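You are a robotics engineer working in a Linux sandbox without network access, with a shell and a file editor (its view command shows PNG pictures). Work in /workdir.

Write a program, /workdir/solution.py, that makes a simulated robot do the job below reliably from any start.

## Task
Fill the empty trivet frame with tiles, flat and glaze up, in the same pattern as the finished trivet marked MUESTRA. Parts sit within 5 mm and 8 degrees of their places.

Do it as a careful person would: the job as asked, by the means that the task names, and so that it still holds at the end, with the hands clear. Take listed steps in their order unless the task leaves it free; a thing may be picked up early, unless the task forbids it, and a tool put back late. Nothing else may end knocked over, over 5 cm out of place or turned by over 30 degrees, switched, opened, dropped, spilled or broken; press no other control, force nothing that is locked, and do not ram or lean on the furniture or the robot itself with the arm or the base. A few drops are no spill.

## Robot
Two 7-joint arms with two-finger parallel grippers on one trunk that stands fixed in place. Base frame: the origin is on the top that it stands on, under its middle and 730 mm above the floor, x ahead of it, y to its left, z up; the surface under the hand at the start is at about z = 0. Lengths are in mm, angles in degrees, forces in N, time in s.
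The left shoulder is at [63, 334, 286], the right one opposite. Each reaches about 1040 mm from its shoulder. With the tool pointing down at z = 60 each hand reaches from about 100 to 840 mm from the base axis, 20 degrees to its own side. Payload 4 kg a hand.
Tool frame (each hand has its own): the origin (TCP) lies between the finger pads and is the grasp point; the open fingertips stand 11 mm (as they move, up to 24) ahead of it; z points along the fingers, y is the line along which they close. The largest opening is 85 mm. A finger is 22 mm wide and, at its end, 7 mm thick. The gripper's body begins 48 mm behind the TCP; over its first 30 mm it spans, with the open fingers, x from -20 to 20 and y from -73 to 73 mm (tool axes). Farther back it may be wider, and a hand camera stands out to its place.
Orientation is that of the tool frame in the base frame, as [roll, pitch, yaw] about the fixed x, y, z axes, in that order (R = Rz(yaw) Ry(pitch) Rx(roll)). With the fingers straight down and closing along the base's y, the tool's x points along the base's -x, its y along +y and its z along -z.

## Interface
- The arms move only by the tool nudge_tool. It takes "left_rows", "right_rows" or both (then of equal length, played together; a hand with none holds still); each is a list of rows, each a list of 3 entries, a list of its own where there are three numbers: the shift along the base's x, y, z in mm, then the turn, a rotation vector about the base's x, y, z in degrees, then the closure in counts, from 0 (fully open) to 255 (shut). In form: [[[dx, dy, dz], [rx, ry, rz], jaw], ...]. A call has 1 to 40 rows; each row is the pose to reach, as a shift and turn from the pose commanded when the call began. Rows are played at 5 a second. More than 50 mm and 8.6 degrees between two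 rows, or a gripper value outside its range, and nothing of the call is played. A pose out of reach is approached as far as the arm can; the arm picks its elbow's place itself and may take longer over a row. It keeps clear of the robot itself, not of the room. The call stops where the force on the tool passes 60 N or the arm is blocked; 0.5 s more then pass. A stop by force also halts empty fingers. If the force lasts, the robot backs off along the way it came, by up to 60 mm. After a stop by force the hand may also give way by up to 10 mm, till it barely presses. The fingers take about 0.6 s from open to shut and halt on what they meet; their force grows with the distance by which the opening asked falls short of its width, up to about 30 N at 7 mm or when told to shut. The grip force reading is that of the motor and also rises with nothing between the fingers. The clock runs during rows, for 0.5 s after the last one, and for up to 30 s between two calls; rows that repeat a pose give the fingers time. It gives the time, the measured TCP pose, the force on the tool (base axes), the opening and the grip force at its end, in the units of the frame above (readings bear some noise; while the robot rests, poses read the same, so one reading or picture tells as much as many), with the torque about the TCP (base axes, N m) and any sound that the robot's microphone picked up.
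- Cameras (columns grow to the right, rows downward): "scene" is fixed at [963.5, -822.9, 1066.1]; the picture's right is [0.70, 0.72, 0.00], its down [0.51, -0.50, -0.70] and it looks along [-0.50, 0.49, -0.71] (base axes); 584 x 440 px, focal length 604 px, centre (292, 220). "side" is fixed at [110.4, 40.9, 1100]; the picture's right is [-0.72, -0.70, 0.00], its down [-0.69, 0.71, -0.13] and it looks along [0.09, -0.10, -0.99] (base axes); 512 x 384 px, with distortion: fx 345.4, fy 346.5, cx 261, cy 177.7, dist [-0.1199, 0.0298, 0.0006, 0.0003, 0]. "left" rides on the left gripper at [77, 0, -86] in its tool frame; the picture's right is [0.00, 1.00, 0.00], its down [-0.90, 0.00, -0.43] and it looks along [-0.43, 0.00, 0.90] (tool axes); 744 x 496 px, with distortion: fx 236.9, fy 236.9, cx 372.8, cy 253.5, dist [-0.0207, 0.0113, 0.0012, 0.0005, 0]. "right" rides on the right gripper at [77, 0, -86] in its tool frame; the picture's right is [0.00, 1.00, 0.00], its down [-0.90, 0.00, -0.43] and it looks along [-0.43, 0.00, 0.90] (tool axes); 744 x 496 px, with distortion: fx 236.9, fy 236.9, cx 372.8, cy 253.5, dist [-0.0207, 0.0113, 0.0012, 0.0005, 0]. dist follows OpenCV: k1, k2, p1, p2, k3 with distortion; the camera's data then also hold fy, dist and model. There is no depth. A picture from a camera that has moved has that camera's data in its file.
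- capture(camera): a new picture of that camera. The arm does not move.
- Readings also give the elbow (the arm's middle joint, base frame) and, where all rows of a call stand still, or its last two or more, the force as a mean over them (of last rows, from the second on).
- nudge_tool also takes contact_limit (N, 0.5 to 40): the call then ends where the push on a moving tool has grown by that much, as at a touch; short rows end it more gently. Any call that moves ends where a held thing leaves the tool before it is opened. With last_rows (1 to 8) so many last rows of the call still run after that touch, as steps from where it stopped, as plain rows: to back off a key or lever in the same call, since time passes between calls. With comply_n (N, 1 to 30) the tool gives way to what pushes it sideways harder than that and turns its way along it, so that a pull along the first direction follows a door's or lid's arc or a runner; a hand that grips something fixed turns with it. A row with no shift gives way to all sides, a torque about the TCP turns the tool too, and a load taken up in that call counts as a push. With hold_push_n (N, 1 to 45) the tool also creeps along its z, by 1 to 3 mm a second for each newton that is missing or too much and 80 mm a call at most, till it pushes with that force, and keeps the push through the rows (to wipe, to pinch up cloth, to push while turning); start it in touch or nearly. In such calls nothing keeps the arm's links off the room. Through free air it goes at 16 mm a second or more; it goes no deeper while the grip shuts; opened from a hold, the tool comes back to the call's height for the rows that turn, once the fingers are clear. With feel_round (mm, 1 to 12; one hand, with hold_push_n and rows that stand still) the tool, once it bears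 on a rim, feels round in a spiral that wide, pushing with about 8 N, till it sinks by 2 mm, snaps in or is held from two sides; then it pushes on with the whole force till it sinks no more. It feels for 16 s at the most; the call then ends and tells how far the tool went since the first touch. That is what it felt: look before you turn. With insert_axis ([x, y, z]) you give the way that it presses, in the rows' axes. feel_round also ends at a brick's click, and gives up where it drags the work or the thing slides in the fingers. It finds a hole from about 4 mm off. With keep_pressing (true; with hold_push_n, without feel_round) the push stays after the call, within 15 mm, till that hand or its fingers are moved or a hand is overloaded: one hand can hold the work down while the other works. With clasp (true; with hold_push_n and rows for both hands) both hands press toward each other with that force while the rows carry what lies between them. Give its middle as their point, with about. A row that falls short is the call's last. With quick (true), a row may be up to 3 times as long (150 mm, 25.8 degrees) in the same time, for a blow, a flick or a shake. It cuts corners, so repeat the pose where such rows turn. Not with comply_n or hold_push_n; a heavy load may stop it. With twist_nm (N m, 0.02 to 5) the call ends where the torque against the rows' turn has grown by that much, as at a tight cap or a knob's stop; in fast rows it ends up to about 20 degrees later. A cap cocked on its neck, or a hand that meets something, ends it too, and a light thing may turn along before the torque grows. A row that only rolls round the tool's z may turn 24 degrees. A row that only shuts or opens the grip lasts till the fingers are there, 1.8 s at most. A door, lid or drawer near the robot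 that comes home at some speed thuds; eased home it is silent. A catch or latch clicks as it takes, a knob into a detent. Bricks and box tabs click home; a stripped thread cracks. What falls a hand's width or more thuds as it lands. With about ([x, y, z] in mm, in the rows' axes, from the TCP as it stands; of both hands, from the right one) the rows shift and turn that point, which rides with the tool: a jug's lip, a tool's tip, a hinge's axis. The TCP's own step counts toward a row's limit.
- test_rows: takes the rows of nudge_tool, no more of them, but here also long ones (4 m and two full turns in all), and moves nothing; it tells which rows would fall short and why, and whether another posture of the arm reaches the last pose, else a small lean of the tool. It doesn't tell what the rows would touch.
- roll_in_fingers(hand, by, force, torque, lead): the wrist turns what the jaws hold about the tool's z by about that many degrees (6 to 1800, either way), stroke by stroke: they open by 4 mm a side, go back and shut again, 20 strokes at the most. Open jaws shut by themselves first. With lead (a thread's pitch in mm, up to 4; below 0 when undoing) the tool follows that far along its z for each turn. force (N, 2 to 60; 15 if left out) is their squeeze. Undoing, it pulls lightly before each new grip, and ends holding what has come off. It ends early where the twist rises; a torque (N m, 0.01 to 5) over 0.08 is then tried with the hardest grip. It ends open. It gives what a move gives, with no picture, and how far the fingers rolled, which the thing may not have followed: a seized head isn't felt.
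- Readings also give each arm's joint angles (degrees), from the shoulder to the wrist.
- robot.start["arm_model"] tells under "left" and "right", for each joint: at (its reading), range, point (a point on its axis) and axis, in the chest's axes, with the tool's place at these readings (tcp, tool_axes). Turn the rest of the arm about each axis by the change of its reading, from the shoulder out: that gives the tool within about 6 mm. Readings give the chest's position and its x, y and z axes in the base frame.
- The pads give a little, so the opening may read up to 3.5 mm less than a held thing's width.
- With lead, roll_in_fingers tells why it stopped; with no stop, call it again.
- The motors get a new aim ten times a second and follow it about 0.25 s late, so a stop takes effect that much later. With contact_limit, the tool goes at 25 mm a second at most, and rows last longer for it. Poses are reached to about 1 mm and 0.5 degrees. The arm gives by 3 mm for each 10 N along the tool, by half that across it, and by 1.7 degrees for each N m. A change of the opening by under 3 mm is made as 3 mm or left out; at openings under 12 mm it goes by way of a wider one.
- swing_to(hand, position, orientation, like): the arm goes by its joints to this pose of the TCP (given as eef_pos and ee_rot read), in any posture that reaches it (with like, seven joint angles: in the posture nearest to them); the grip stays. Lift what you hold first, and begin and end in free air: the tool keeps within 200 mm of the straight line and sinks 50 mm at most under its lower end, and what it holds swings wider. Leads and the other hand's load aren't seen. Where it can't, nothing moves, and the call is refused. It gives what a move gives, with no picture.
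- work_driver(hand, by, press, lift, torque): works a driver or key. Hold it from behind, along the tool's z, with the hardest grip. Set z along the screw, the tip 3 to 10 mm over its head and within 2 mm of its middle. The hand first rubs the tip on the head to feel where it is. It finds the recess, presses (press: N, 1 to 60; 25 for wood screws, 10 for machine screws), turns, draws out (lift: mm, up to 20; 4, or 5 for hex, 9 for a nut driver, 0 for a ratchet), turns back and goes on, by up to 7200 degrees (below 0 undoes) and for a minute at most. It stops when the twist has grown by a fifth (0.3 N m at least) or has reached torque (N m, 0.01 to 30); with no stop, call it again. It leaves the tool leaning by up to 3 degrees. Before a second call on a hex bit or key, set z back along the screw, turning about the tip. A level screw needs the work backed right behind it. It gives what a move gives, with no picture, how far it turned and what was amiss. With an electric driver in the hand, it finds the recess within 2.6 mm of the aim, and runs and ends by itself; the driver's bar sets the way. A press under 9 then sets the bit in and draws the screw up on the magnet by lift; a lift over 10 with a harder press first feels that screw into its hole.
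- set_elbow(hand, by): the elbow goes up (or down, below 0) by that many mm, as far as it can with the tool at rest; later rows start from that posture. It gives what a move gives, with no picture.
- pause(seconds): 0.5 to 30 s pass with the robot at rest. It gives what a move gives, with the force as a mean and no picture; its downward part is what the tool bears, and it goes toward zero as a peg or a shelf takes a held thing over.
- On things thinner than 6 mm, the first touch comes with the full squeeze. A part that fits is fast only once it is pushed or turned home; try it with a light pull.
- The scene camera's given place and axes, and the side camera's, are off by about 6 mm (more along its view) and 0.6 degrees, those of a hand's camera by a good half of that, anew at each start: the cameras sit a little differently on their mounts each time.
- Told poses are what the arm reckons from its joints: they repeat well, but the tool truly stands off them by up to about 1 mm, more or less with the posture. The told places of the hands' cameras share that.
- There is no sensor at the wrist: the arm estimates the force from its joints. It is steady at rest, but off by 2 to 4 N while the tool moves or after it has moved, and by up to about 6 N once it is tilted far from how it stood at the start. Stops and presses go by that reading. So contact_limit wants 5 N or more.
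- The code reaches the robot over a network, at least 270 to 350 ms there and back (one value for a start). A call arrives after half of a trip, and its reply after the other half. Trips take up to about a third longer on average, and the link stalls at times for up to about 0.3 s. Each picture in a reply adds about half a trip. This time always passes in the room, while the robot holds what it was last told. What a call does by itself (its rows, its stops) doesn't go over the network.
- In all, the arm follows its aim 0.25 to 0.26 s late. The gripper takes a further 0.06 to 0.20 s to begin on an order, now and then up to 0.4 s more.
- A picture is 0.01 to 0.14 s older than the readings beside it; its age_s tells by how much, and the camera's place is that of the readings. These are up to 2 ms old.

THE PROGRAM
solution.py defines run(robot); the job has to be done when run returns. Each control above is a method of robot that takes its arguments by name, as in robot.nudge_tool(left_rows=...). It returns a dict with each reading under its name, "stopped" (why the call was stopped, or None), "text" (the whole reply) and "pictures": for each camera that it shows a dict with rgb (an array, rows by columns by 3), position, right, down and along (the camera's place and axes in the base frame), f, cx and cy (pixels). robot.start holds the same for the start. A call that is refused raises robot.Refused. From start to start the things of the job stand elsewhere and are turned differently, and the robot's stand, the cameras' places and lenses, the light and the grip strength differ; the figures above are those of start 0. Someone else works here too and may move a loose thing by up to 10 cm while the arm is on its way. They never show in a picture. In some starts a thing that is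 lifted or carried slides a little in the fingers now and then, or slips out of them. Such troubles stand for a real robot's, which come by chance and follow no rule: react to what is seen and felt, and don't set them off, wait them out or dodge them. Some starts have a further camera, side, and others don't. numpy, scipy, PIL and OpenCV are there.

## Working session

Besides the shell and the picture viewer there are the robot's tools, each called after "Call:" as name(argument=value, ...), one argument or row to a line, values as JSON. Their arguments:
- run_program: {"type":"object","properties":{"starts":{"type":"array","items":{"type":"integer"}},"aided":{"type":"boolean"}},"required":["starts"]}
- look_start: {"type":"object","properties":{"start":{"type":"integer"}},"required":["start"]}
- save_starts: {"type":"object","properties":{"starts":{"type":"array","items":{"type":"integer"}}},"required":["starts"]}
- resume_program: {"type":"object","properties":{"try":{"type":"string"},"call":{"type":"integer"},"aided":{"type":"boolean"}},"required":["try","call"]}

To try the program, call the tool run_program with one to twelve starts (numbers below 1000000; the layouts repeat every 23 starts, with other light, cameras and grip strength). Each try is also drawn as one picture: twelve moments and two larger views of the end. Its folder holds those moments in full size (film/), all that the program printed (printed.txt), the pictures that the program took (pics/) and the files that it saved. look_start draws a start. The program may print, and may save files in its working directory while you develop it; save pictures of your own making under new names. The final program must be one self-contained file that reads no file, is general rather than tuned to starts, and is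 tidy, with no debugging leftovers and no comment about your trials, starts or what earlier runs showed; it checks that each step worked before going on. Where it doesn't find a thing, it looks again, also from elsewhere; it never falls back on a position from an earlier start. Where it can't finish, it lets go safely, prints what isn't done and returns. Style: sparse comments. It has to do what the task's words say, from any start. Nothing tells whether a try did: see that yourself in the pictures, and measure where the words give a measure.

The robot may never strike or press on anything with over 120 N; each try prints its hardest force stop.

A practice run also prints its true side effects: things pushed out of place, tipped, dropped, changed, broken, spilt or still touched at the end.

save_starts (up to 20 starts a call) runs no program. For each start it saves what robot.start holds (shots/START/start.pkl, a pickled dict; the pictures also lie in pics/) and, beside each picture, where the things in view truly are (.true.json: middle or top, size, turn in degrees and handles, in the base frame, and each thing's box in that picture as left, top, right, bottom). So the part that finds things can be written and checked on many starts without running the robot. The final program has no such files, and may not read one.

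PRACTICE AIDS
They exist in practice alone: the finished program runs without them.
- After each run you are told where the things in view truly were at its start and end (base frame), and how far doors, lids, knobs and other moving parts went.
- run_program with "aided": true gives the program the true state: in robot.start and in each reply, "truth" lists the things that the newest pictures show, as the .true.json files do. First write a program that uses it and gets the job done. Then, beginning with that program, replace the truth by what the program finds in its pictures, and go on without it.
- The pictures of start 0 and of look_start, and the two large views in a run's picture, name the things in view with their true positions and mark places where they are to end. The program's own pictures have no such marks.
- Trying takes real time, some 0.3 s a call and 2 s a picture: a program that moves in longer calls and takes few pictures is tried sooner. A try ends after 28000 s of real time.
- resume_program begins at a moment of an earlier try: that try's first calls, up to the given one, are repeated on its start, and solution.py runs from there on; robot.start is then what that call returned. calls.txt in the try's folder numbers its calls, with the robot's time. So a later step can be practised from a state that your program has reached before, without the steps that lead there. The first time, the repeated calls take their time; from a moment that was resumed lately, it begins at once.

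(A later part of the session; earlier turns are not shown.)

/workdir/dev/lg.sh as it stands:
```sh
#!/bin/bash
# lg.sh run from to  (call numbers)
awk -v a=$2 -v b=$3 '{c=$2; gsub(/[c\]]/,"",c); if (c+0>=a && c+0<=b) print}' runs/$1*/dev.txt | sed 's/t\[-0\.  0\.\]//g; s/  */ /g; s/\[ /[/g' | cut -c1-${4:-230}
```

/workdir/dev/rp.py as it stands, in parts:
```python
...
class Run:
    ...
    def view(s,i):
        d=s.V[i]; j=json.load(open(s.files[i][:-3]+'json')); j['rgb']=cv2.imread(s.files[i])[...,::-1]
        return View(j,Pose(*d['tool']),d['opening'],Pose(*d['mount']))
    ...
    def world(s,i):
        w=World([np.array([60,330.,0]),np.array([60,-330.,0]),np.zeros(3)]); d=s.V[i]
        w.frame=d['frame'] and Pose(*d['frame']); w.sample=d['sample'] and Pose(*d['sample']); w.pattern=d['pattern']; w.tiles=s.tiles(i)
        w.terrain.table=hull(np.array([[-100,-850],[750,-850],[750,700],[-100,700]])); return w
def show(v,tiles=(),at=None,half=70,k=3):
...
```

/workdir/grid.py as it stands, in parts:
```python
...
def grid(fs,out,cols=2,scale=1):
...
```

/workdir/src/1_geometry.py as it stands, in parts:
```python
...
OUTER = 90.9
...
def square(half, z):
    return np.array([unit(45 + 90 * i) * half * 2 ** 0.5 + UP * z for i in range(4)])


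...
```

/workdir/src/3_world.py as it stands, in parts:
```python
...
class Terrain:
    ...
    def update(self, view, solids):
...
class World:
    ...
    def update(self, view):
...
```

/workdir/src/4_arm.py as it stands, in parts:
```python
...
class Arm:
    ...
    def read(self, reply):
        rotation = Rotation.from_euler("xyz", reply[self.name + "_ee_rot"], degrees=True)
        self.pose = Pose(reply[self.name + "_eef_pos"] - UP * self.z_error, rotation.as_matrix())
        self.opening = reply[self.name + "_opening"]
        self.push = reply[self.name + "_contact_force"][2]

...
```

Call:
run_program(
  starts=[0,15,17,6],
)

```text
start 0: the program ran to its end; ended at 608 s after 359 calls; force stops 0; side effects: none; picture: runs/007_start0/film.png
truly, at the start (base frame, mm): empty trivet frame middle [252.0, -96.0, 9.0], turned -92.0 degrees; green diamond tile middle [203.0, 79.0, 15.0], turned -86.0 degrees; yellow diamond tile middle [338.0, -257.0, 15.0], turned 75.0 degrees; green diamond tile middle [425.0, -307.0, 15.0], turned -22.0 degrees; yellow diamond tile middle [347.0, 90.0, 15.0], turned -90.0 degrees; green diamond tile middle [340.0, 170.0, 15.0], turned -171.0 degrees; yellow diamond tile middle [207.0, -287.0, 15.0], turned -83.0 degrees; green diamond tile middle [422.0, -496.0, 11.0], turned -164.0 degrees; yellow diamond tile middle [275.0, 85.0, 15.0], turned -92.0 degrees; blue square tile middle [226.0, 163.0, 15.0], turned 124.0 degrees; blue square tile middle [363.0, 236.0, 15.0], turned 71.0 degrees; blue square tile middle [180.0, -421.0, 15.0], turned 32.0 degrees; blue square tile middle [351.0, -408.0, 15.0], turned -6.0 degrees; finished trivet middle [517.0, -113.0, 28.0], turned -93.0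 degrees; black diamond tile middle [419.0, 96.0, 15.0], turned -93.0 degrees; cut tile board middle [315.0, -355.0, 4.0], turned -90.0 degrees
truly, at the end (base frame, mm): empty trivet frame middle [252.0, -96.0, 9.0], turned -92.0 degrees; green diamond tile middle [213.0, -111.0, 17.0], turned -159.0 degrees; yellow diamond tile middle [235.0, -132.0, 17.0], turned 66.0 degrees; green diamond tile middle [292.0, -81.0, 17.0], turned 22.0 degrees; yellow diamond tile middle [216.0, -79.0, 17.0], turned -23.0 degrees; green diamond tile middle [237.0, -57.0, 17.0], turned -69.0 degrees; yellow diamond tile middle [289.0, -113.0, 17.0], turned -24.0 degrees; green diamond tile middle [266.0, -135.0, 17.0], turned -69.0 degrees; yellow diamond tile middle [269.0, -59.0, 17.0], turned -113.0 degrees; blue square tile middle [199.0, -40.0, 17.0], turned 88.0 degrees; blue square tile middle [196.0, -148.0, 17.0], turned -2.0 degrees; blue square tile middle [308.0, -44.0, 17.0], turned 88.0 degrees; blue square tile middle [304.0, -152.0, 17.0], turned -2.0 degrees; orange t-shirt middle [427.0, 458.0, 37.0], its own corners (two of the hem, then the upper outer ends) [[359.0, 456.0, 8.0], [415.0, 460.0, 8.0], [459.0, 363.0, 7.0], [372.0, 535.0, 7.0]], the middle of its top edge [530.0, 447.0, 8.0], 21% lying open; small wash basket middle [430.0, 448.0, 33.0], turned -90.0 degrees; cut tile board middle [315.0, -355.0, 4.0], turned -90.0 degrees
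Done: all tiles lie flat in the sample's pattern.
t [608.3, 359] cpu 20 worst [2. 1.]

start 15: the program ran to its end; ended at 379 s after 230 calls; force stops 0; side effects: none; picture: runs/007_start15/film.png
truly, at the start (base frame, mm): empty trivet frame middle [230.0, -244.0, 9.0], turned -98.0 degrees; green diamond tile middle [217.0, -20.0, 15.0], turned -113.0 degrees; yellow diamond tile middle [279.0, -571.0, 15.0], turned 78.0 degrees; green diamond tile middle [466.0, -637.0, 13.0], turned 144.0 degrees; yellow diamond tile middle [368.0, -95.0, 15.0], turned -95.0 degrees; green diamond tile middle [449.0, 131.0, 15.0], turned -176.0 degrees; yellow diamond tile middle [207.0, -437.0, 15.0], turned -83.0 degrees; green diamond tile middle [428.0, -390.0, 15.0], turned -100.0 degrees; yellow diamond tile middle [293.0, -52.0, 15.0], turned -96.0 degrees; blue square tile middle [239.0, 125.0, 15.0], turned -79.0 degrees; blue square tile middle [379.0, 53.0, 15.0], turned 131.0 degrees; blue square tile middle [206.0, -586.0, 15.0], turned 36.0 degrees; blue square tile middle [383.0, -519.0, 15.0], turned -133.0 degrees; black diamond tile middle [437.0, -50.0, 15.0], turned -96.0 degrees; cut tile board middle [315.0, -505.0, 4.0], turned -90.0 degrees; black diamond tile middle [279.0, -437.0, 15.0], turned -96.0 degrees
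truly, at the end (base frame, mm): empty trivet frame middle [230.0, -244.0, 9.0], turned -98.0 degrees; green diamond tile middle [217.0, -20.0, 15.0], turned -113.0 degrees; yellow diamond tile middle [279.0, -571.0, 15.0], turned 78.0 degrees; green diamond tile middle [466.0, -637.0, 13.0], turned 143.0 degrees; yellow diamond tile middle [368.0, -95.0, 15.0], turned -95.0 degrees; green diamond tile middle [449.0, 131.0, 15.0], turned -176.0 degrees; yellow diamond tile middle [207.0, -437.0, 15.0], turned -83.0 degrees; green diamond tile middle [428.0, -390.0, 15.0], turned -100.0 degrees; yellow diamond tile middle [293.0, -52.0, 15.0], turned -96.0 degrees; blue square tile middle [275.0, -305.0, 17.0], turned -99.0 degrees; blue square tile middle [184.0, -184.0, 17.0], turned 82.0 degrees; blue square tile middle [168.0, -290.0, 17.0], turned 172.0 degrees; blue square tile middle [291.0, -199.0, 17.0], turned -99.0 degrees; black diamond tile middle [279.0, -437.0, 15.0], turned -96.0 degrees; cut tile board middle [315.0, -505.0, 4.0], turned -90.0 degrees; finished trivet middle [510.0, -245.0, 28.0], turned -90.0 degrees

Trying again: the arm fell short
Trying again: the arm fell short
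Trying again: the arm fell short
Trying again: the arm fell short
Trying again: the arm fell short
Trying again: the arm fell short
Trying again: the arm fell short
Trying again: the arm fell short
Trying again: the arm fell short
Trying again: the arm fell short
Trying again: the arm fell short
Trying again: the arm fell short
Trying again: the arm fell short
Trying again: the arm fell short
Trying again: the arm fell short
Trying again: the arm fell short
Trying again: the arm fell short
Trying again: the arm fell short
Trying again: the arm fell short
Trying again: the arm fell short
Trying again: the arm fell short
Trying again: the arm fell short
Trying again: the arm fell short
Trying again: the arm fell short
Trying again: the arm fell short
Trying again: the arm fell short
Trying again: the arm fell short
Trying again: the arm fell short
Trying again: the arm fell short
Trying again: the arm fell short
Trying again: the arm fell short
Trying again: the arm fell short
Trying again: the arm fell short
Trying again: the arm fell short
Trying again: the arm fell short
Trying again: the arm fell short
Trying again: the arm fell short
Trying again: the arm fell short
Trying again: the arm fell short
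Trying again: the arm fell short
Traceback (most recent call last):
  File "solution.py", line 1463, in run
    job.work(); job.finish()
                ~~~~~~~~~~^^
  File "solution.py", line 1399, in finish
    self.arm.park()
    ~~~~~~~~~~~~~^^
  File "solution.py", line 981, in park
    self.rise(220)
    ~~~~~~~~~^^^^^
  File "solution.py", line 967, in rise
    self.follow([self.aim.moved(UP * (z - self.aim.p[2]))], 90)
    ~~~~~~~~~~~^^^^^^^^^^^^^^^^^^^^^^^^^^^^^^^^^^^^^^^^^^^^^^^^
  File "solution.py", line 951, in follow
    raise Setback(stopped)
<run_path>.Setback: the arm fell short
Traceback (most recent call last):
  File "solution.py", line 1463, in run
    job.work(); job.finish()
                ~~~~~~~~~~^^
  File "solution.py", line 1399, in finish
    self.arm.park()
    ~~~~~~~~~~~~~^^
  File "solution.py", line 981, in park
    self.rise(220)
    ~~~~~~~~~^^^^^
  File "solution.py", line 967, in rise
    self.follow([self.aim.moved(UP * (z - self.aim.p[2]))], 90)
    ~~~~~~~~~~~^^^^^^^^^^^^^^^^^^^^^^^^^^^^^^^^^^^^^^^^^^^^^^^^
  File "solution.py", line 951, in follow
    raise Setback(stopped)
<run_path>.Setback: the arm fell short

t [379.0, 230] cpu 10 worst [1.5 0.6]

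start 17: the program ran to its end; ended at 872 s after 515 calls; force stops 0; side effects: tee basket was pushed out of place; picture: runs/007_start17/film.png
truly, at the start (base frame, mm): empty trivet frame middle [277.0, -261.0, 9.0], turned -90.0 degrees; green diamond tile middle [312.0, 41.0, 15.0], turned -98.0 degrees; yellow diamond tile middle [409.0, -549.0, 15.0], turned -135.0 degrees; green diamond tile middle [459.0, -430.0, 14.0], turned 132.0 degrees; yellow diamond tile middle [351.0, -53.0, 15.0], turned -95.0 degrees; green diamond tile middle [360.0, 128.0, 15.0], turned -11.0 degrees; yellow diamond tile middle [230.0, -587.0, 15.0], turned -63.0 degrees; green diamond tile middle [387.0, -638.0, 14.0], turned -10.0 degrees; yellow diamond tile middle [237.0, -100.0, 15.0], turned 83.0 degrees; blue square tile middle [217.0, 136.0, 15.0], turned 95.0 degrees; blue square tile middle [463.0, 101.0, 13.0], turned -76.0 degrees; blue square tile middle [113.0, -583.0, 7.0], turned -113.0 degrees; blue square tile middle [322.0, -568.0, 15.0], turned -165.0 degrees; black diamond tile middle [423.0, -53.0, 15.0], turned -97.0 degrees; cut tile board middle [313.0, -502.0, 4.0], turned -92.0 degrees; star tile board middle [315.0, 15.0, 4.0], turned -90.0 degrees
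truly, at the end (base frame, mm): empty trivet frame middle [278.0, -263.0, 9.0], turned -89.0 degrees; green diamond tile middle [261.0, -225.0, 17.0], turned -66.0 degrees; yellow diamond tile middle [409.0, -549.0, 15.0], turned -135.0 degrees; green diamond tile middle [317.0, -247.0, 17.0], turned -155.0 degrees; yellow diamond tile middle [351.0, -105.0, 15.0], turned -93.0 degrees; green diamond tile middle [363.0, 76.0, 15.0], turned -21.0 degrees; yellow diamond tile middle [230.0, -587.0, 15.0], turned -63.0 degrees; green diamond tile middle [387.0, -638.0, 14.0], turned -10.0 degrees; yellow diamond tile middle [240.0, -135.0, 15.0], turned 81.0 degrees; blue square tile middle [223.0, -211.0, 17.0], turned 92.0 degrees; blue square tile middle [225.0, -318.0, 17.0], turned -89.0 degrees; blue square tile middle [331.0, -208.0, 17.0], turned 1.0 degrees; blue square tile middle [333.0, -316.0, 17.0], turned -89.0 degrees; cut tile board middle [313.0, -502.0, 4.0], turned -92.0 degrees; black diamond tile middle [279.0, -433.0, 15.0], turned -98.0 degrees
Trying again: the fingers met something on their way down
Trying again: the fingers met something on their way down
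Trying again: the fingers did not close on the tile's flanks
Trying again: the arm fell short
Trying again: a green tile is no longer where it was seen
Trying again: the fingers met something on their way down
Trying again: the fingers met something on their way down
Trying again: the fingers met something on their way down
Trying again: the fingers met something on their way down
Trying again: the fingers met something on their way down
Trying again: the fingers did not close on the tile's flanks
Trying again: the fingers did not close on the tile's flanks
Trying again: the fingers did not close on the tile's flanks
Trying again: the fingers did not close on the tile's flanks
Trying again: the fingers met something on their way down
Trying again: the fingers met something on their way down
Trying again: the fingers met something on their way down
Trying again: the fingers did not close on the tile's flanks
Trying again: the fingers met something on their way down
Trying again: the fingers did not close on the tile's flanks
Trying again: the fingers met something on their way down
Trying again: the fingers met something on their way down
Trying again: the fingers did not close on the tile's flanks
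Trying again: the fingers did not close on the tile's flanks
Trying again: the fingers did not close on the tile's flanks
Trying again: the fingers met something on their way down
Trying again: the fingers did not close on the tile's flanks
Trying again: the fingers did not close on the tile's flanks
Trying again: the fingers did not close on the tile's flanks
Trying again: the fingers met something on their way down
Trying again: the fingers did not close on the tile's flanks
Not done: 6 of the 12 places lack a seated tile.
t [871.7, 515] cpu 34 worst [1.7 0.7]

start 6: the program ran to its end; ended at 674 s after 406 calls; force stops 0; side effects: none; picture: runs/007_start6/film.png
truly, at the start (base frame, mm): empty trivet frame middle [282.0, -5.0, 9.0], turned -90.0 degrees; green diamond tile middle [217.0, 155.0, 15.0], turned 97.0 degrees; yellow diamond tile middle [433.0, -278.0, 15.0], turned -33.0 degrees; green diamond tile middle [377.0, -174.0, 15.0], turned -60.0 degrees; yellow diamond tile middle [358.0, 188.0, 15.0], turned -96.0 degrees; green diamond tile middle [330.0, 289.0, 15.0], turned 17.0 degrees; yellow diamond tile middle [170.0, -388.0, 13.0], turned -169.0 degrees; green diamond tile middle [288.0, -289.0, 15.0], turned -170.0 degrees; yellow diamond tile middle [286.0, 190.0, 15.0], turned -98.0 degrees; blue square tile middle [239.0, 359.0, 15.0], turned 1.0 degrees; blue square tile middle [424.0, 343.0, 15.0], turned 149.0 degrees; blue square tile middle [164.0, -274.0, 13.0], turned -37.0 degrees; blue square tile middle [380.0, -384.0, 14.0], turned 24.0 degrees; finished trivet middle [504.0, 12.0, 28.0], turned -92.0 degrees; black diamond tile middle [275.0, -182.0, 15.0], turned -96.0 degrees; black diamond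 tile middle [430.0, 187.0, 15.0], turned -98.0 degrees
truly, at the end (base frame, mm): empty trivet frame middle [282.0, -5.0, 9.0], turned -90.0 degrees; green diamond tile middle [321.0, 10.0, 17.0], turned 23.0 degrees; yellow diamond tile middle [319.0, -21.0, 17.0], turned -23.0 degrees; green diamond tile middle [298.0, -44.0, 17.0], turned -68.0 degrees; yellow diamond tile middle [266.0, -42.0, 17.0], turned -113.0 degrees; green diamond tile middle [267.0, 34.0, 17.0], turned -67.0 degrees; yellow diamond tile middle [245.0, 11.0, 17.0], turned -23.0 degrees; green diamond tile middle [243.0, -21.0, 17.0], turned -158.0 degrees; yellow diamond tile middle [299.0, 31.0, 17.0], turned -113.0 degrees; blue square tile middle [228.0, 49.0, 17.0], turned 0.0 degrees; blue square tile middle [336.0, 48.0, 17.0], turned 90.0 degrees; blue square tile middle [227.0, -59.0, 17.0], turned -90.0 degrees; blue square tile middle [336.0, -59.0, 17.0], turned 90.0 degrees; orange t-shirt middle [427.0, 558.0, 37.0], its own corners (two of the hem, then the upper outer ends) [[359.0, 556.0, 8.0], [415.0, 560.0, 8.0], [460.0, 463.0, 7.0], [372.0, 635.0, 7.0]], the middle of its top edge [530.0, 547.0, 8.0], 21% lying open; small wash basket middle [430.0, 548.0, 33.0], turned -90.0 degrees; star tile board middle [323.0, 257.0, 4.0], turned -91.0 degrees
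Done: all tiles lie flat in the sample's pattern.
t [674.1, 406] cpu 22 worst [2.3 0.8]
```

```bash
cd /workdir; cat > dev/ev.sh <<'EOF'
#!/bin/bash
grep -v "  play\|  view\|  hold\|  entry\|RELEASED\|swing" runs/$1/dev.txt | sed 's/t\[-0\.  0\.\]//g; s/  */ /g; s/\[ /[/g' | cut -c1-${3:-170} | head -${2:-40}
EOF
chmod +x dev/ev.sh; grep -h CALIB runs/007*/dev.txt; dev/ev.sh 007_start15 14 | tail -11; echo; dev/ev.sh 007_start17 26 | tail -23
```

```text
[60 c28] CALIB right z 0.10 [ 76.2  -3.6 -85.8] [-25.7, 0.41, 90.05]
[128 c63] CALIB left z -0.60 [ 79.   -0.2 -82.5] [-25.45, 0.25, 89.98]
[60 c28] CALIB right z 0.30 [ 78.   -1.9 -84.7] [-25.36, -0.07, 90.2]
[129 c63] CALIB left z -0.20 [ 76.7  -0.1 -87.7] [-25.68, -0.03, 89.91]
[57 c28] CALIB right z -0.10 [ 74.7  -0.9 -87.7] [-25.54, -0.12, 89.97]
[124 c63] CALIB left z 0.00 [ 76.2   3.  -85.7] [-25.9, 0.14, 89.93]
[60 c28] CALIB right z 0.20 [ 75.8   4.4 -84.1] [-25.3, 0.19, 89.91]
[116 c59] CALIB left z 0.80 [ 72.9  -3.4 -86.3] [-25.62, -0.44, 90.08]
[133 c66] TAKE left blue [378.6 53.7 22. ] y-3.8 [-45. 42.8 54.8 4.8 0. 0. 0. ] slot 3 cost 2.7
[166 c86] TAKE left blue [239. 125.5 22. ] y-33.5 [-45. 42.8 54.8 4.8 0. 0. 0. ] slot 9 cost 3.6
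[212 c111] TAKE right blue [383.1 -518.6 22. ] y1.8 [-45. 42.8 54.8 4.8 0. 0. 0. ] slot 0 cost 5.1
[245 c130] TAKE right blue [206. -585.9 22. ] y-8.9 [-45. 42.8 56.8 8. 0. 0. 0. ] slot None cost 0.4
[281 c149] TAKE left blue [359.8 -284.9 14. ] y60.2 [225. 42.8 54.8 4.8 0. 0. 0. ] slot 6 cost 3.1
[310 c166] SETBACK release the arm fell short
[311 c167] SETBACK recover the arm fell short
[312 c168] SETBACK recover the arm fell short
[313 c169] SETBACK recover the arm fell short
[314 c170] SETBACK recover the arm fell short
[315 c171] SETBACK recover the arm fell short

[128 c66] TAKE left blue [216.8 136.1 22. ] y-39.4 [-45. 42.8 54.8 4.8 0. 0. 0. ] slot 3 cost 3.1
[167 c89] TAKE right blue [322.7 -567.1 22. ] y-29.4 [-45. 42.8 54.8 4.8 0. 0. 0. ] slot 9 cost 4.6
[198 c110] TAKE right blue [113.6 -582.4 14. ] y21.8 [-45. 42.8 54.8 4.8 0. 0. 0. ] slot 0 cost 6.4
[232 c130] TAKE right blue [464.5 102.5 21.1] y-31.6 t[0.4 17. ] [45. 42.8 50.8 10. 0. 0. 0. ] slot None cost 2.5
[265 c150] TAKE left blue [420.4 58.4 22. ] y-18.5 [-45. 42.8 54.8 4.8 0. 0. 0. ] slot 6 cost 3.5
[298 c171] TAKE left green [312.5 41.1 22. ] y-97.3 [22.5 29.9 41.9 4.8 5. 0. 0. ] slot 4 cost 2.9
[330 c192] TAKE left green [359.9 128.4 22. ] y169.3 [157.5 29.9 41.9 4.8 -5. 0. 0. ] slot 10 cost 22.1
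[335 c194] SETBACK take the fingers met something on their way down
[340 c200] TAKE left green [359.8 128.1 22. ] y169.0 [157.5 29.9 41.9 4.8 -5. 0. 0. ] slot 10 cost 27.1
[345 c202] SETBACK take the fingers met something on their way down
[359 c210] TAKE right green [358.8 128.8 22. ] y169.0 [157.5 29.9 41.9 4.8 5. 0. 0. ] slot 1 cost 27.1
[368 c214] SETBACK take the fingers did not close on the tile's flanks
[369 c215] SETBACK recover the arm fell short
[380 c221] TAKE right green [461. -429. 20.8] y-48.2 t[-1.5 18. ] [22.5 29.9 43.9 8. 0. 0. 0. ] slot None cost 2.9
[401 c238] TAKE right green [420.3 -419.2 22. ] y-60.2 [22.5 29.9 41.9 4.8 -5. 0. 0. ] slot 1 cost 4.4
[436 c260] SETBACK inspect a green tile is no longer where it was seen
[450 c267] TAKE left green [373. 151.7 17.8] y-9.3 t[-15.6 1.1] [-22.5 29.9 43.9 8. 0. 12. 12. ] slot None cost 7.3
[454 c269] SETBACK take the fingers met something on their way down
[469 c277] TAKE right green [371.8 144. 22. ] y-15.3 [157.5 29.9 43.9 8. 0. 0. 0. ] slot None cost 5.3
[478 c280] SETBACK take the fingers met something on their way down
[493 c288] TAKE left green [372.3 140.3 22. ] y-15.0 [-22.5 29.9 41.9 4.8 -5. 0. 0. ] slot 10 cost 39.1
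[496 c290] SETBACK take the fingers met something on their way down
[501 c296] TAKE left green [370.9 130.2 22. ] y-19.5 [-22.5 29.9 41.9 4.8 -5. 0. 0. ] slot 10 cost 44.0
```

View /workdir/runs/007_start17/film.png

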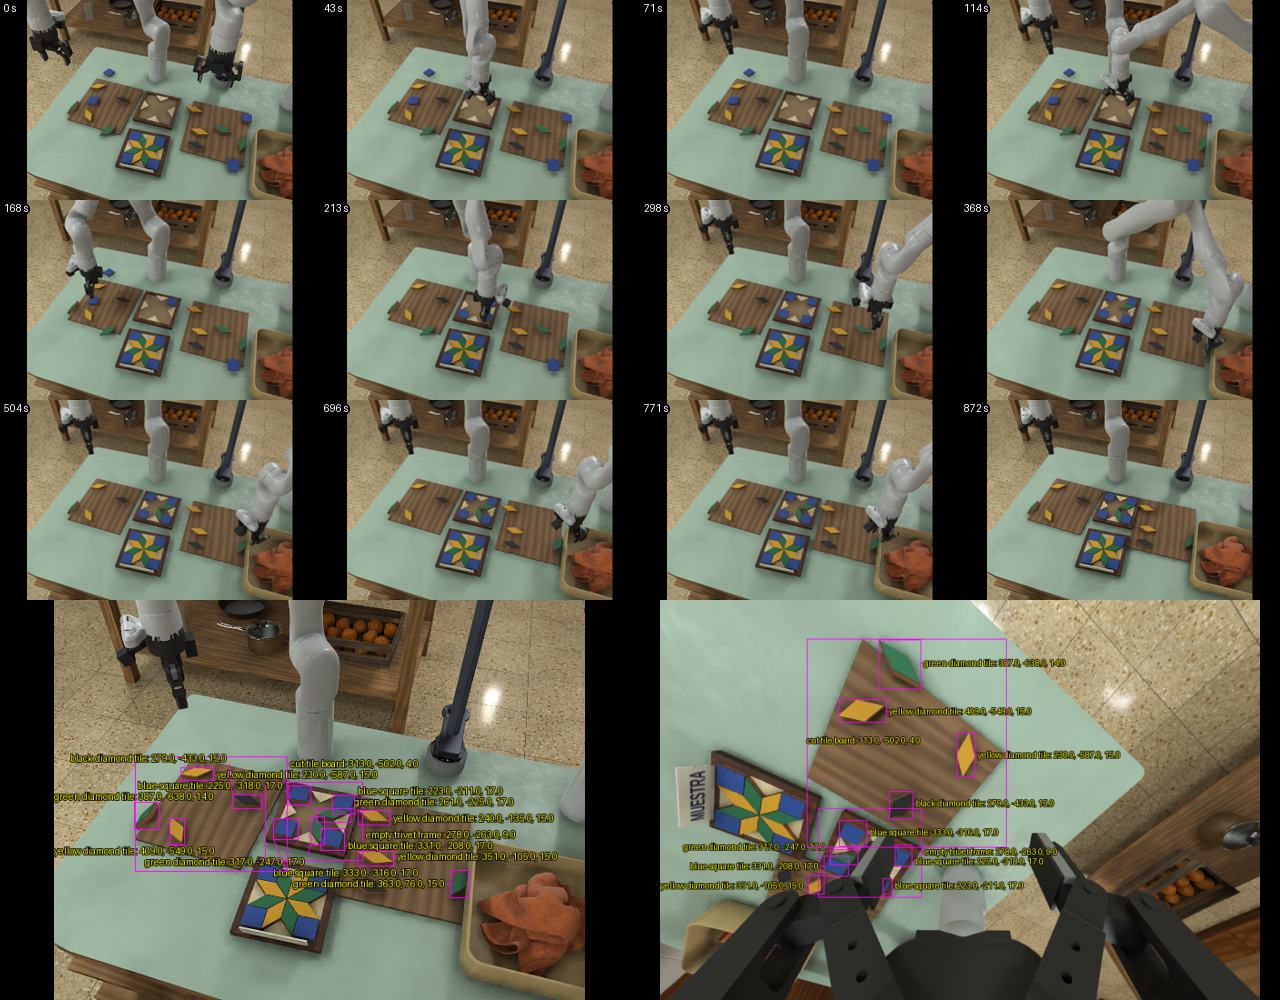

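```bash
cd /workdir && dev/lg.sh 007_start17 192 195; dev/lg.sh 007_start17 210 215;  dev/lg.sh 007_start15 161 168; cat > dev/t7.py <<'EOF'
exec(open('dev/rp.py').read())
r=Run(sys.argv[1]); upto=int(sys.argv[2]); X=float(sys.argv[3]); w=r.world(0); ims=[]
T=w.terrain; ix=int((X+150)/5); iy=slice(int((100+900)/5),int((260+900)/5))
for i,d in enumerate(r.V):
    if d['call']>upto: break
    v=r.view(i)
    if v.cam.p[2]<170: continue
    x=r.world(i+1); before=T.empty[:,iy,ix].copy()
    T.update(v,[p@np.vstack([square(OUTER,0),square(OUTER,24)]) for p in (x.frame,x.sample) if p]+[t.solid for t in x.tiles])
    n=(T.empty[:,iy,ix]!=before).sum()
    if n: print(i,v.cam.p,n); im=show(v); m=v.masks['wood']|v.masks['table']; im[m,0]=255; ims.append(im)
for z,e in list(zip(T.HEIGHTS,T.empty))[::-1]: print(z,''.join('.' if k else '#' for k in e[iy,ix]),sep='\t')
grid(ims[-4:],'v/a.png',2,.8)
EOF
python3 dev/t7.py 007_start17 192 360
```

```text
[330 c192] TAKE left green [359.9 128.4 22. ] y169.3 [157.5 29.9 41.9 4.8 -5. 0. 0. ] slot 10 cost 22.1
[332 c193] play l 1 [355.8 131.1 85. ] e [-0.1 0.1 -0.5] [0.2 0.2 -0.2] F 0.5 op 41.6 J3/7 [-14.3, -12.9] 
[335 c194] play l 9 [355.8 131.1 40.4] e [-0.1 -0.7 6.4] [0.4 -0.1 -0.3] F 1.7 op 41.6 J3/7 [-11.2, -15.3] stopped in row 9 (left hand): the force on the tool changed by as much as was asked; the commanded pose now lies on the row
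[335 c194] SETBACK take the fingers met something on their way down
[337 c195] play l 3 [355.7 130.4 100. ] e [-0.4 0.8 -0.3] [-0.2 0. 0. ] F 0.1 op 41.6 J3/7 [-14.9, -12.0] 
[359 c210] TAKE right green [358.8 128.8 22. ] y169.0 [157.5 29.9 41.9 4.8 5. 0. 0. ] slot 1 cost 27.1
[361 c211] play r 1 [363. 126. 85.] e [-0.8 0.5 -0.6] [-0.2 0. 0.1] F 1.0 op 41.6 J3/7 [-12.4, -98.2] 
[364 c212] play r 9 [363. 126. 40.4] e [-0.2 1. 3.3] [0.3 -0.2 0.1] F 7.6 op 41.6 J3/7 [-11.3, -98.6] 
[366 c213] play r 2 [363. 126. 40.4] e [0.1 2.2 5.5] [0.3 -0.2 0.1] F 10.2 op 0.0 J3/7 [-11.3, -98.5] 
[368 c214] play r 2 [363. 126. 40.4] e [0.1 2. 5.9] [0.3 -0.2 0.1] F 1.1 op 42.0 J3/7 [-11.3, -98.5] the arm fell short
[368 c214] SETBACK take the fingers did not close on the tile's flanks
[369 c215] play r 3 [363.1 128. 100. ] e [-0.7 -2.1 -5.9] [-0.5 0.2 -0. ] F 0.8 op 42.0 J3/7 [-11.8, -97.5] the arm fell short
[369 c215] SETBACK recover the arm fell short
[302 c161] hold [-0.13, -0.18, 17.3] y-135.0 t[0.1 -0.1] 22 1.00 0.02
[302 c161] view 42 frame [229.2 -243.6 0. ] y-8.0 n 13 seated 3
[302 c161] entry 0.2 [-1. -1. 0.] 0.0 play 0.19
[304 c162] play l 4 [168.3 -289.4 41.8] e [-0.6 0.2 -0.2] [0. 0. -0.2] F -0.2 op 42.9 J3/7 [-10.6, -78.2] 
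[306 c163] play l 2 [168.3 -289.4 41.8] e [-0.6 0.1 0.1] [0. 0.1 -0.2] F 0.4 op 47.7 J3/7 [-10.7, -78.2] 
[307 c164] play l 3 [168.3 -289.4 80. ] e [-0.2 -0.4 0.2] [-0.1 0. -0.2] F -2.3 op 47.7 J3/7 [-10.9, -77.8] 
[309 c165] play l 2 [168.3 -289.4 100. ] e [0. 0. 0.5] [0. 0.1 -0.2] F -2.6 op 47.7 J3/7 [-10.9, -77.5] 
[310 c166] play l 1 [147.8 -286.2 100. ] e [15.4 -2.8 0.6] [0.1 -0.1 -0.2] F -0.5 op 85.1 J3/7 [-10.9, -78.0] the arm fell short
[310 c166] SETBACK release the arm fell short
[311 c167] play l 11 [159.9 -269.3 210. ] e [3.3 -19.7 -109.5] [-0.1 -0.2 72.5] F -0.4 op 85.1 J3/7 [-10.9, -78.0] the arm fell short
[311 c167] SETBACK recover the arm fell short
[312 c168] play l 11 [159.9 -269.3 210. ] e [3.3 -19.7 -109.5] [-0.1 -0.2 72.5] F -0.5 op 85.1 J3/7 [-10.9, -78.0] the arm fell short
[312 c168] SETBACK recover the arm fell short
0 [ 556.3 -130.7  346.5] 28
1 [ 366.7 -129.8  346.5] 4
10 [557.2 129.3 346.3] 57
11 [367.5 129.1 346.2] 1
12 [527.4 419.  346.5] 59
13 [312.4 574.3 345.8] 6
35 [522.7 120.2 187.7] 2
110	......................###...#...
90	...................###....#####.
72	.........................##.....
60	.......................#..#####.
48	........................#.######
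36	.....................########...
```

View /workdir/v/a.png

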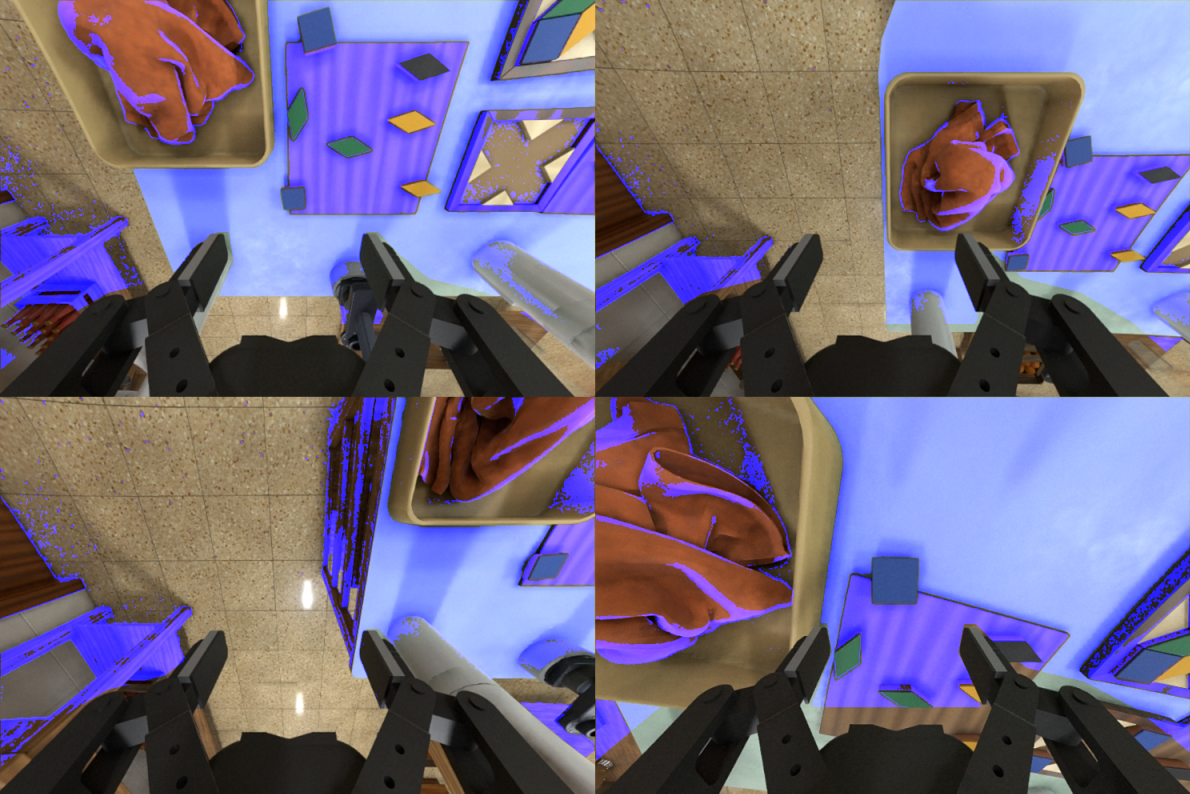

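```bash
cd /workdir && sed -n 165,170p runs/007_start15/calls.txt | cut -c1-500; cat > /tmp/x.py <<'EOF'
def run(robot):
    def go(d,j,rv=(0,0,0)):
        o=robot.nudge_tool(left_rows=[[list(d),list(rv),j]]*2); print(d,j,o['left_eef_pos'],o['stopped'],'|',o['text'][:330].split('\nt:')[0].replace('\n','/'))
    print(robot.start['left_eef_pos'],robot.start['text'][:400])
    go((0,0,0),0); go((0,0,30),0); go((5,0,0),0); go((20,5,0),0); go((0,0,30),0); go((-40,-5,0),115); go((0,0,10),115); go((0,0,0),0);  go((0,0,0),115); go((0,0,10),115)
EOF
cp /tmp/x.py solution.py
```

```text
165 308.6 s nudge_tool
166 310.1 s nudge_tool
167 311.2 s nudge_tool
168 312.2 s nudge_tool
169 313.3 s nudge_tool
170 314.4 s nudge_tool
```

Call:
resume_program(
  try="007_start15",
  call=166,
)

```text
start 15: the program ran to its end; ended at 323 s after 10 calls; force stops 0; side effects: none; picture: runs/008_start15/film.png
truly, at the start (base frame, mm): empty trivet frame middle [230.0, -244.0, 9.0], turned -98.0 degrees; green diamond tile middle [217.0, -20.0, 15.0], turned -113.0 degrees; yellow diamond tile middle [279.0, -571.0, 15.0], turned 78.0 degrees; green diamond tile middle [466.0, -637.0, 13.0], turned 144.0 degrees; yellow diamond tile middle [368.0, -95.0, 15.0], turned -95.0 degrees; green diamond tile middle [449.0, 131.0, 15.0], turned -176.0 degrees; yellow diamond tile middle [207.0, -437.0, 15.0], turned -83.0 degrees; green diamond tile middle [428.0, -390.0, 15.0], turned -100.0 degrees; yellow diamond tile middle [293.0, -52.0, 15.0], turned -96.0 degrees; blue square tile middle [239.0, 125.0, 15.0], turned -79.0 degrees; blue square tile middle [379.0, 53.0, 15.0], turned 131.0 degrees; blue square tile middle [206.0, -586.0, 15.0], turned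 36.0 degrees; blue square tile middle [383.0, -519.0, 15.0], turned -133.0 degrees; black diamond tile middle [437.0, -50.0, 15.0], turned -96.0 degrees; cut tile board middle [315.0, -505.0, 4.0], turned -90.0 degrees; black diamond tile middle [279.0, -437.0, 15.0], turned -96.0 degrees
truly, at the end (base frame, mm): empty trivet frame middle [230.0, -244.0, 9.0], turned -98.0 degrees; green diamond tile middle [217.0, -20.0, 15.0], turned -113.0 degrees; yellow diamond tile middle [279.0, -571.0, 15.0], turned 78.0 degrees; green diamond tile middle [466.0, -637.0, 13.0], turned 143.0 degrees; yellow diamond tile middle [368.0, -95.0, 15.0], turned -95.0 degrees; green diamond tile middle [449.0, 131.0, 15.0], turned -176.0 degrees; yellow diamond tile middle [207.0, -437.0, 15.0], turned -83.0 degrees; green diamond tile middle [428.0, -390.0, 15.0], turned -100.0 degrees; yellow diamond tile middle [293.0, -52.0, 15.0], turned -96.0 degrees; blue square tile middle [275.0, -305.0, 17.0], turned -99.0 degrees; blue square tile middle [184.0, -184.0, 17.0], turned 82.0 degrees; blue square tile middle [168.0, -290.0, 17.0], turned 172.0 degrees; blue square tile middle [291.0, -199.0, 17.0], turned -99.0 degrees; black diamond tile middle [279.0, -437.0, 15.0], turned -96.0 degrees; cut tile board middle [315.0, -505.0, 4.0], turned -90.0 degrees; finished trivet middle [510.0, -245.0, 28.0], turned -90.0 degrees
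t_contact_force: [0.2, -1.0, -2.5]/left_moment: [-0.09, 0.01, 0.1]/left_opening: 85.1/left_grasp_force: 0.0/left_joint angles: [73.5, 54.3, -10.9, 59.6, 9.8, 66.9, -75.7]/left_elbow: [162.1, 4.1, 532.1]/right_eef_pos: [231.9, -576.0, 270.1]/right_
(0, 0, 30) 0 [187.8, -283.6, 130.4] None | t: 316.1/left_eef_pos: [187.8, -283.6, 130.4]/left_ee_rot: [-180.0, -0.2, -8.1]/left_contact_force: [-0.6, -0.9, -1.6]/left_moment: [0.09, 0.11, 0.05]/left_opening: 85.1/left_grasp_force: 0.1/left_joint angles: [73.6, 52.5, -11.0, 57.6, 9.4, 70.7, -75.3]/left_elbow: [158.9, 12.1, 543.0]/right_eef_pos: [231.8, -576.0, 270.1]/righ
(-40, -5, 0) 115 [166.4, -286.6, 130.1] None | t: 317.7/left_eef_pos: [166.4, -286.6, 130.1]/left_ee_rot: [-179.9, -0.1, -8.1]/left_contact_force: [-0.5, 0.3, -0.2]/left_moment: [-0.18, 0.01, 0.03]/left_opening: 47.4/left_grasp_force: 0.1/left_joint angles: [75.6, 52.3, -10.8, 57.9, 9.3, 70.5, -77.3]/left_elbow: [148.2, 9.1, 544.0]/left hand out of reach, approached as far a
(0, 0, 10) 115 [166.6, -286.3, 134.5] None | t: 318.8/left_eef_pos: [166.6, -286.3, 134.5]/left_ee_rot: [-180.0, -0.2, -8.1]/left_contact_force: [-0.1, -0.5, -1.8]/left_moment: [-0.07, 0.17, -0.08]/left_opening: 47.4/left_grasp_force: 0.1/left_joint angles: [75.6, 52.1, -10.9, 57.7, 9.2, 71.0, -77.2]/left_elbow: [148.0, 11.0, 546.0]/left hand out of reach, approached as fa
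(0, 0, 0) 0 [166.7, -286.3, 134.1] None | t: 320.4/left_eef_pos: [166.7, -286.3, 134.1]/left_ee_rot: [-179.9, -0.1, -8.1]/left_contact_force: [-0.1, -0.4, -1.9]/left_mean force: [-0.11, -0.44, -1.88]/left_moment: [-0.08, 0.18, -0.07]/left_opening: 85.1/left_grasp_force: 0.1/left_joint angles: [75.6, 52.1, -10.9, 57.7, 9.2, 71.0, -77.2]/left_elbow: [148.1, 10.8, 544.9]/r
(0, 0, 0) 115 [166.6, -286.3, 134.1] None | t: 322.0/left_eef_pos: [166.6, -286.3, 134.1]/left_ee_rot: [-179.9, -0.1, -8.1]/left_contact_force: [-0.1, -0.5, -1.9]/left_mean force: [-0.12, -0.45, -1.93]/left_moment: [-0.07, 0.17, -0.08]/left_opening: 46.4/left_grasp_force: 0.1/left_joint angles: [75.6, 52.1, -10.9, 57.7, 9.2, 71.0, -77.2]/left_elbow: [148.1, 10.8, 544.9]/r
(0, 0, 10) 115 [166.6, -286.4, 134.1] None | t: 323.1/left_eef_pos: [166.6, -286.4, 134.1]/left_ee_rot: [-179.9, -0.1, -8.1]/left_contact_force: [-0.1, -0.5, -1.9]/left_moment: [-0.07, 0.17, -0.08]/left_opening: 46.4/left_grasp_force: 0.1/left_joint angles: [75.6, 52.1, -10.9, 57.7, 9.2, 71.0, -77.2]/left_elbow: [148.1, 10.8, 544.9]/left hand out of reach, approached as fa
```

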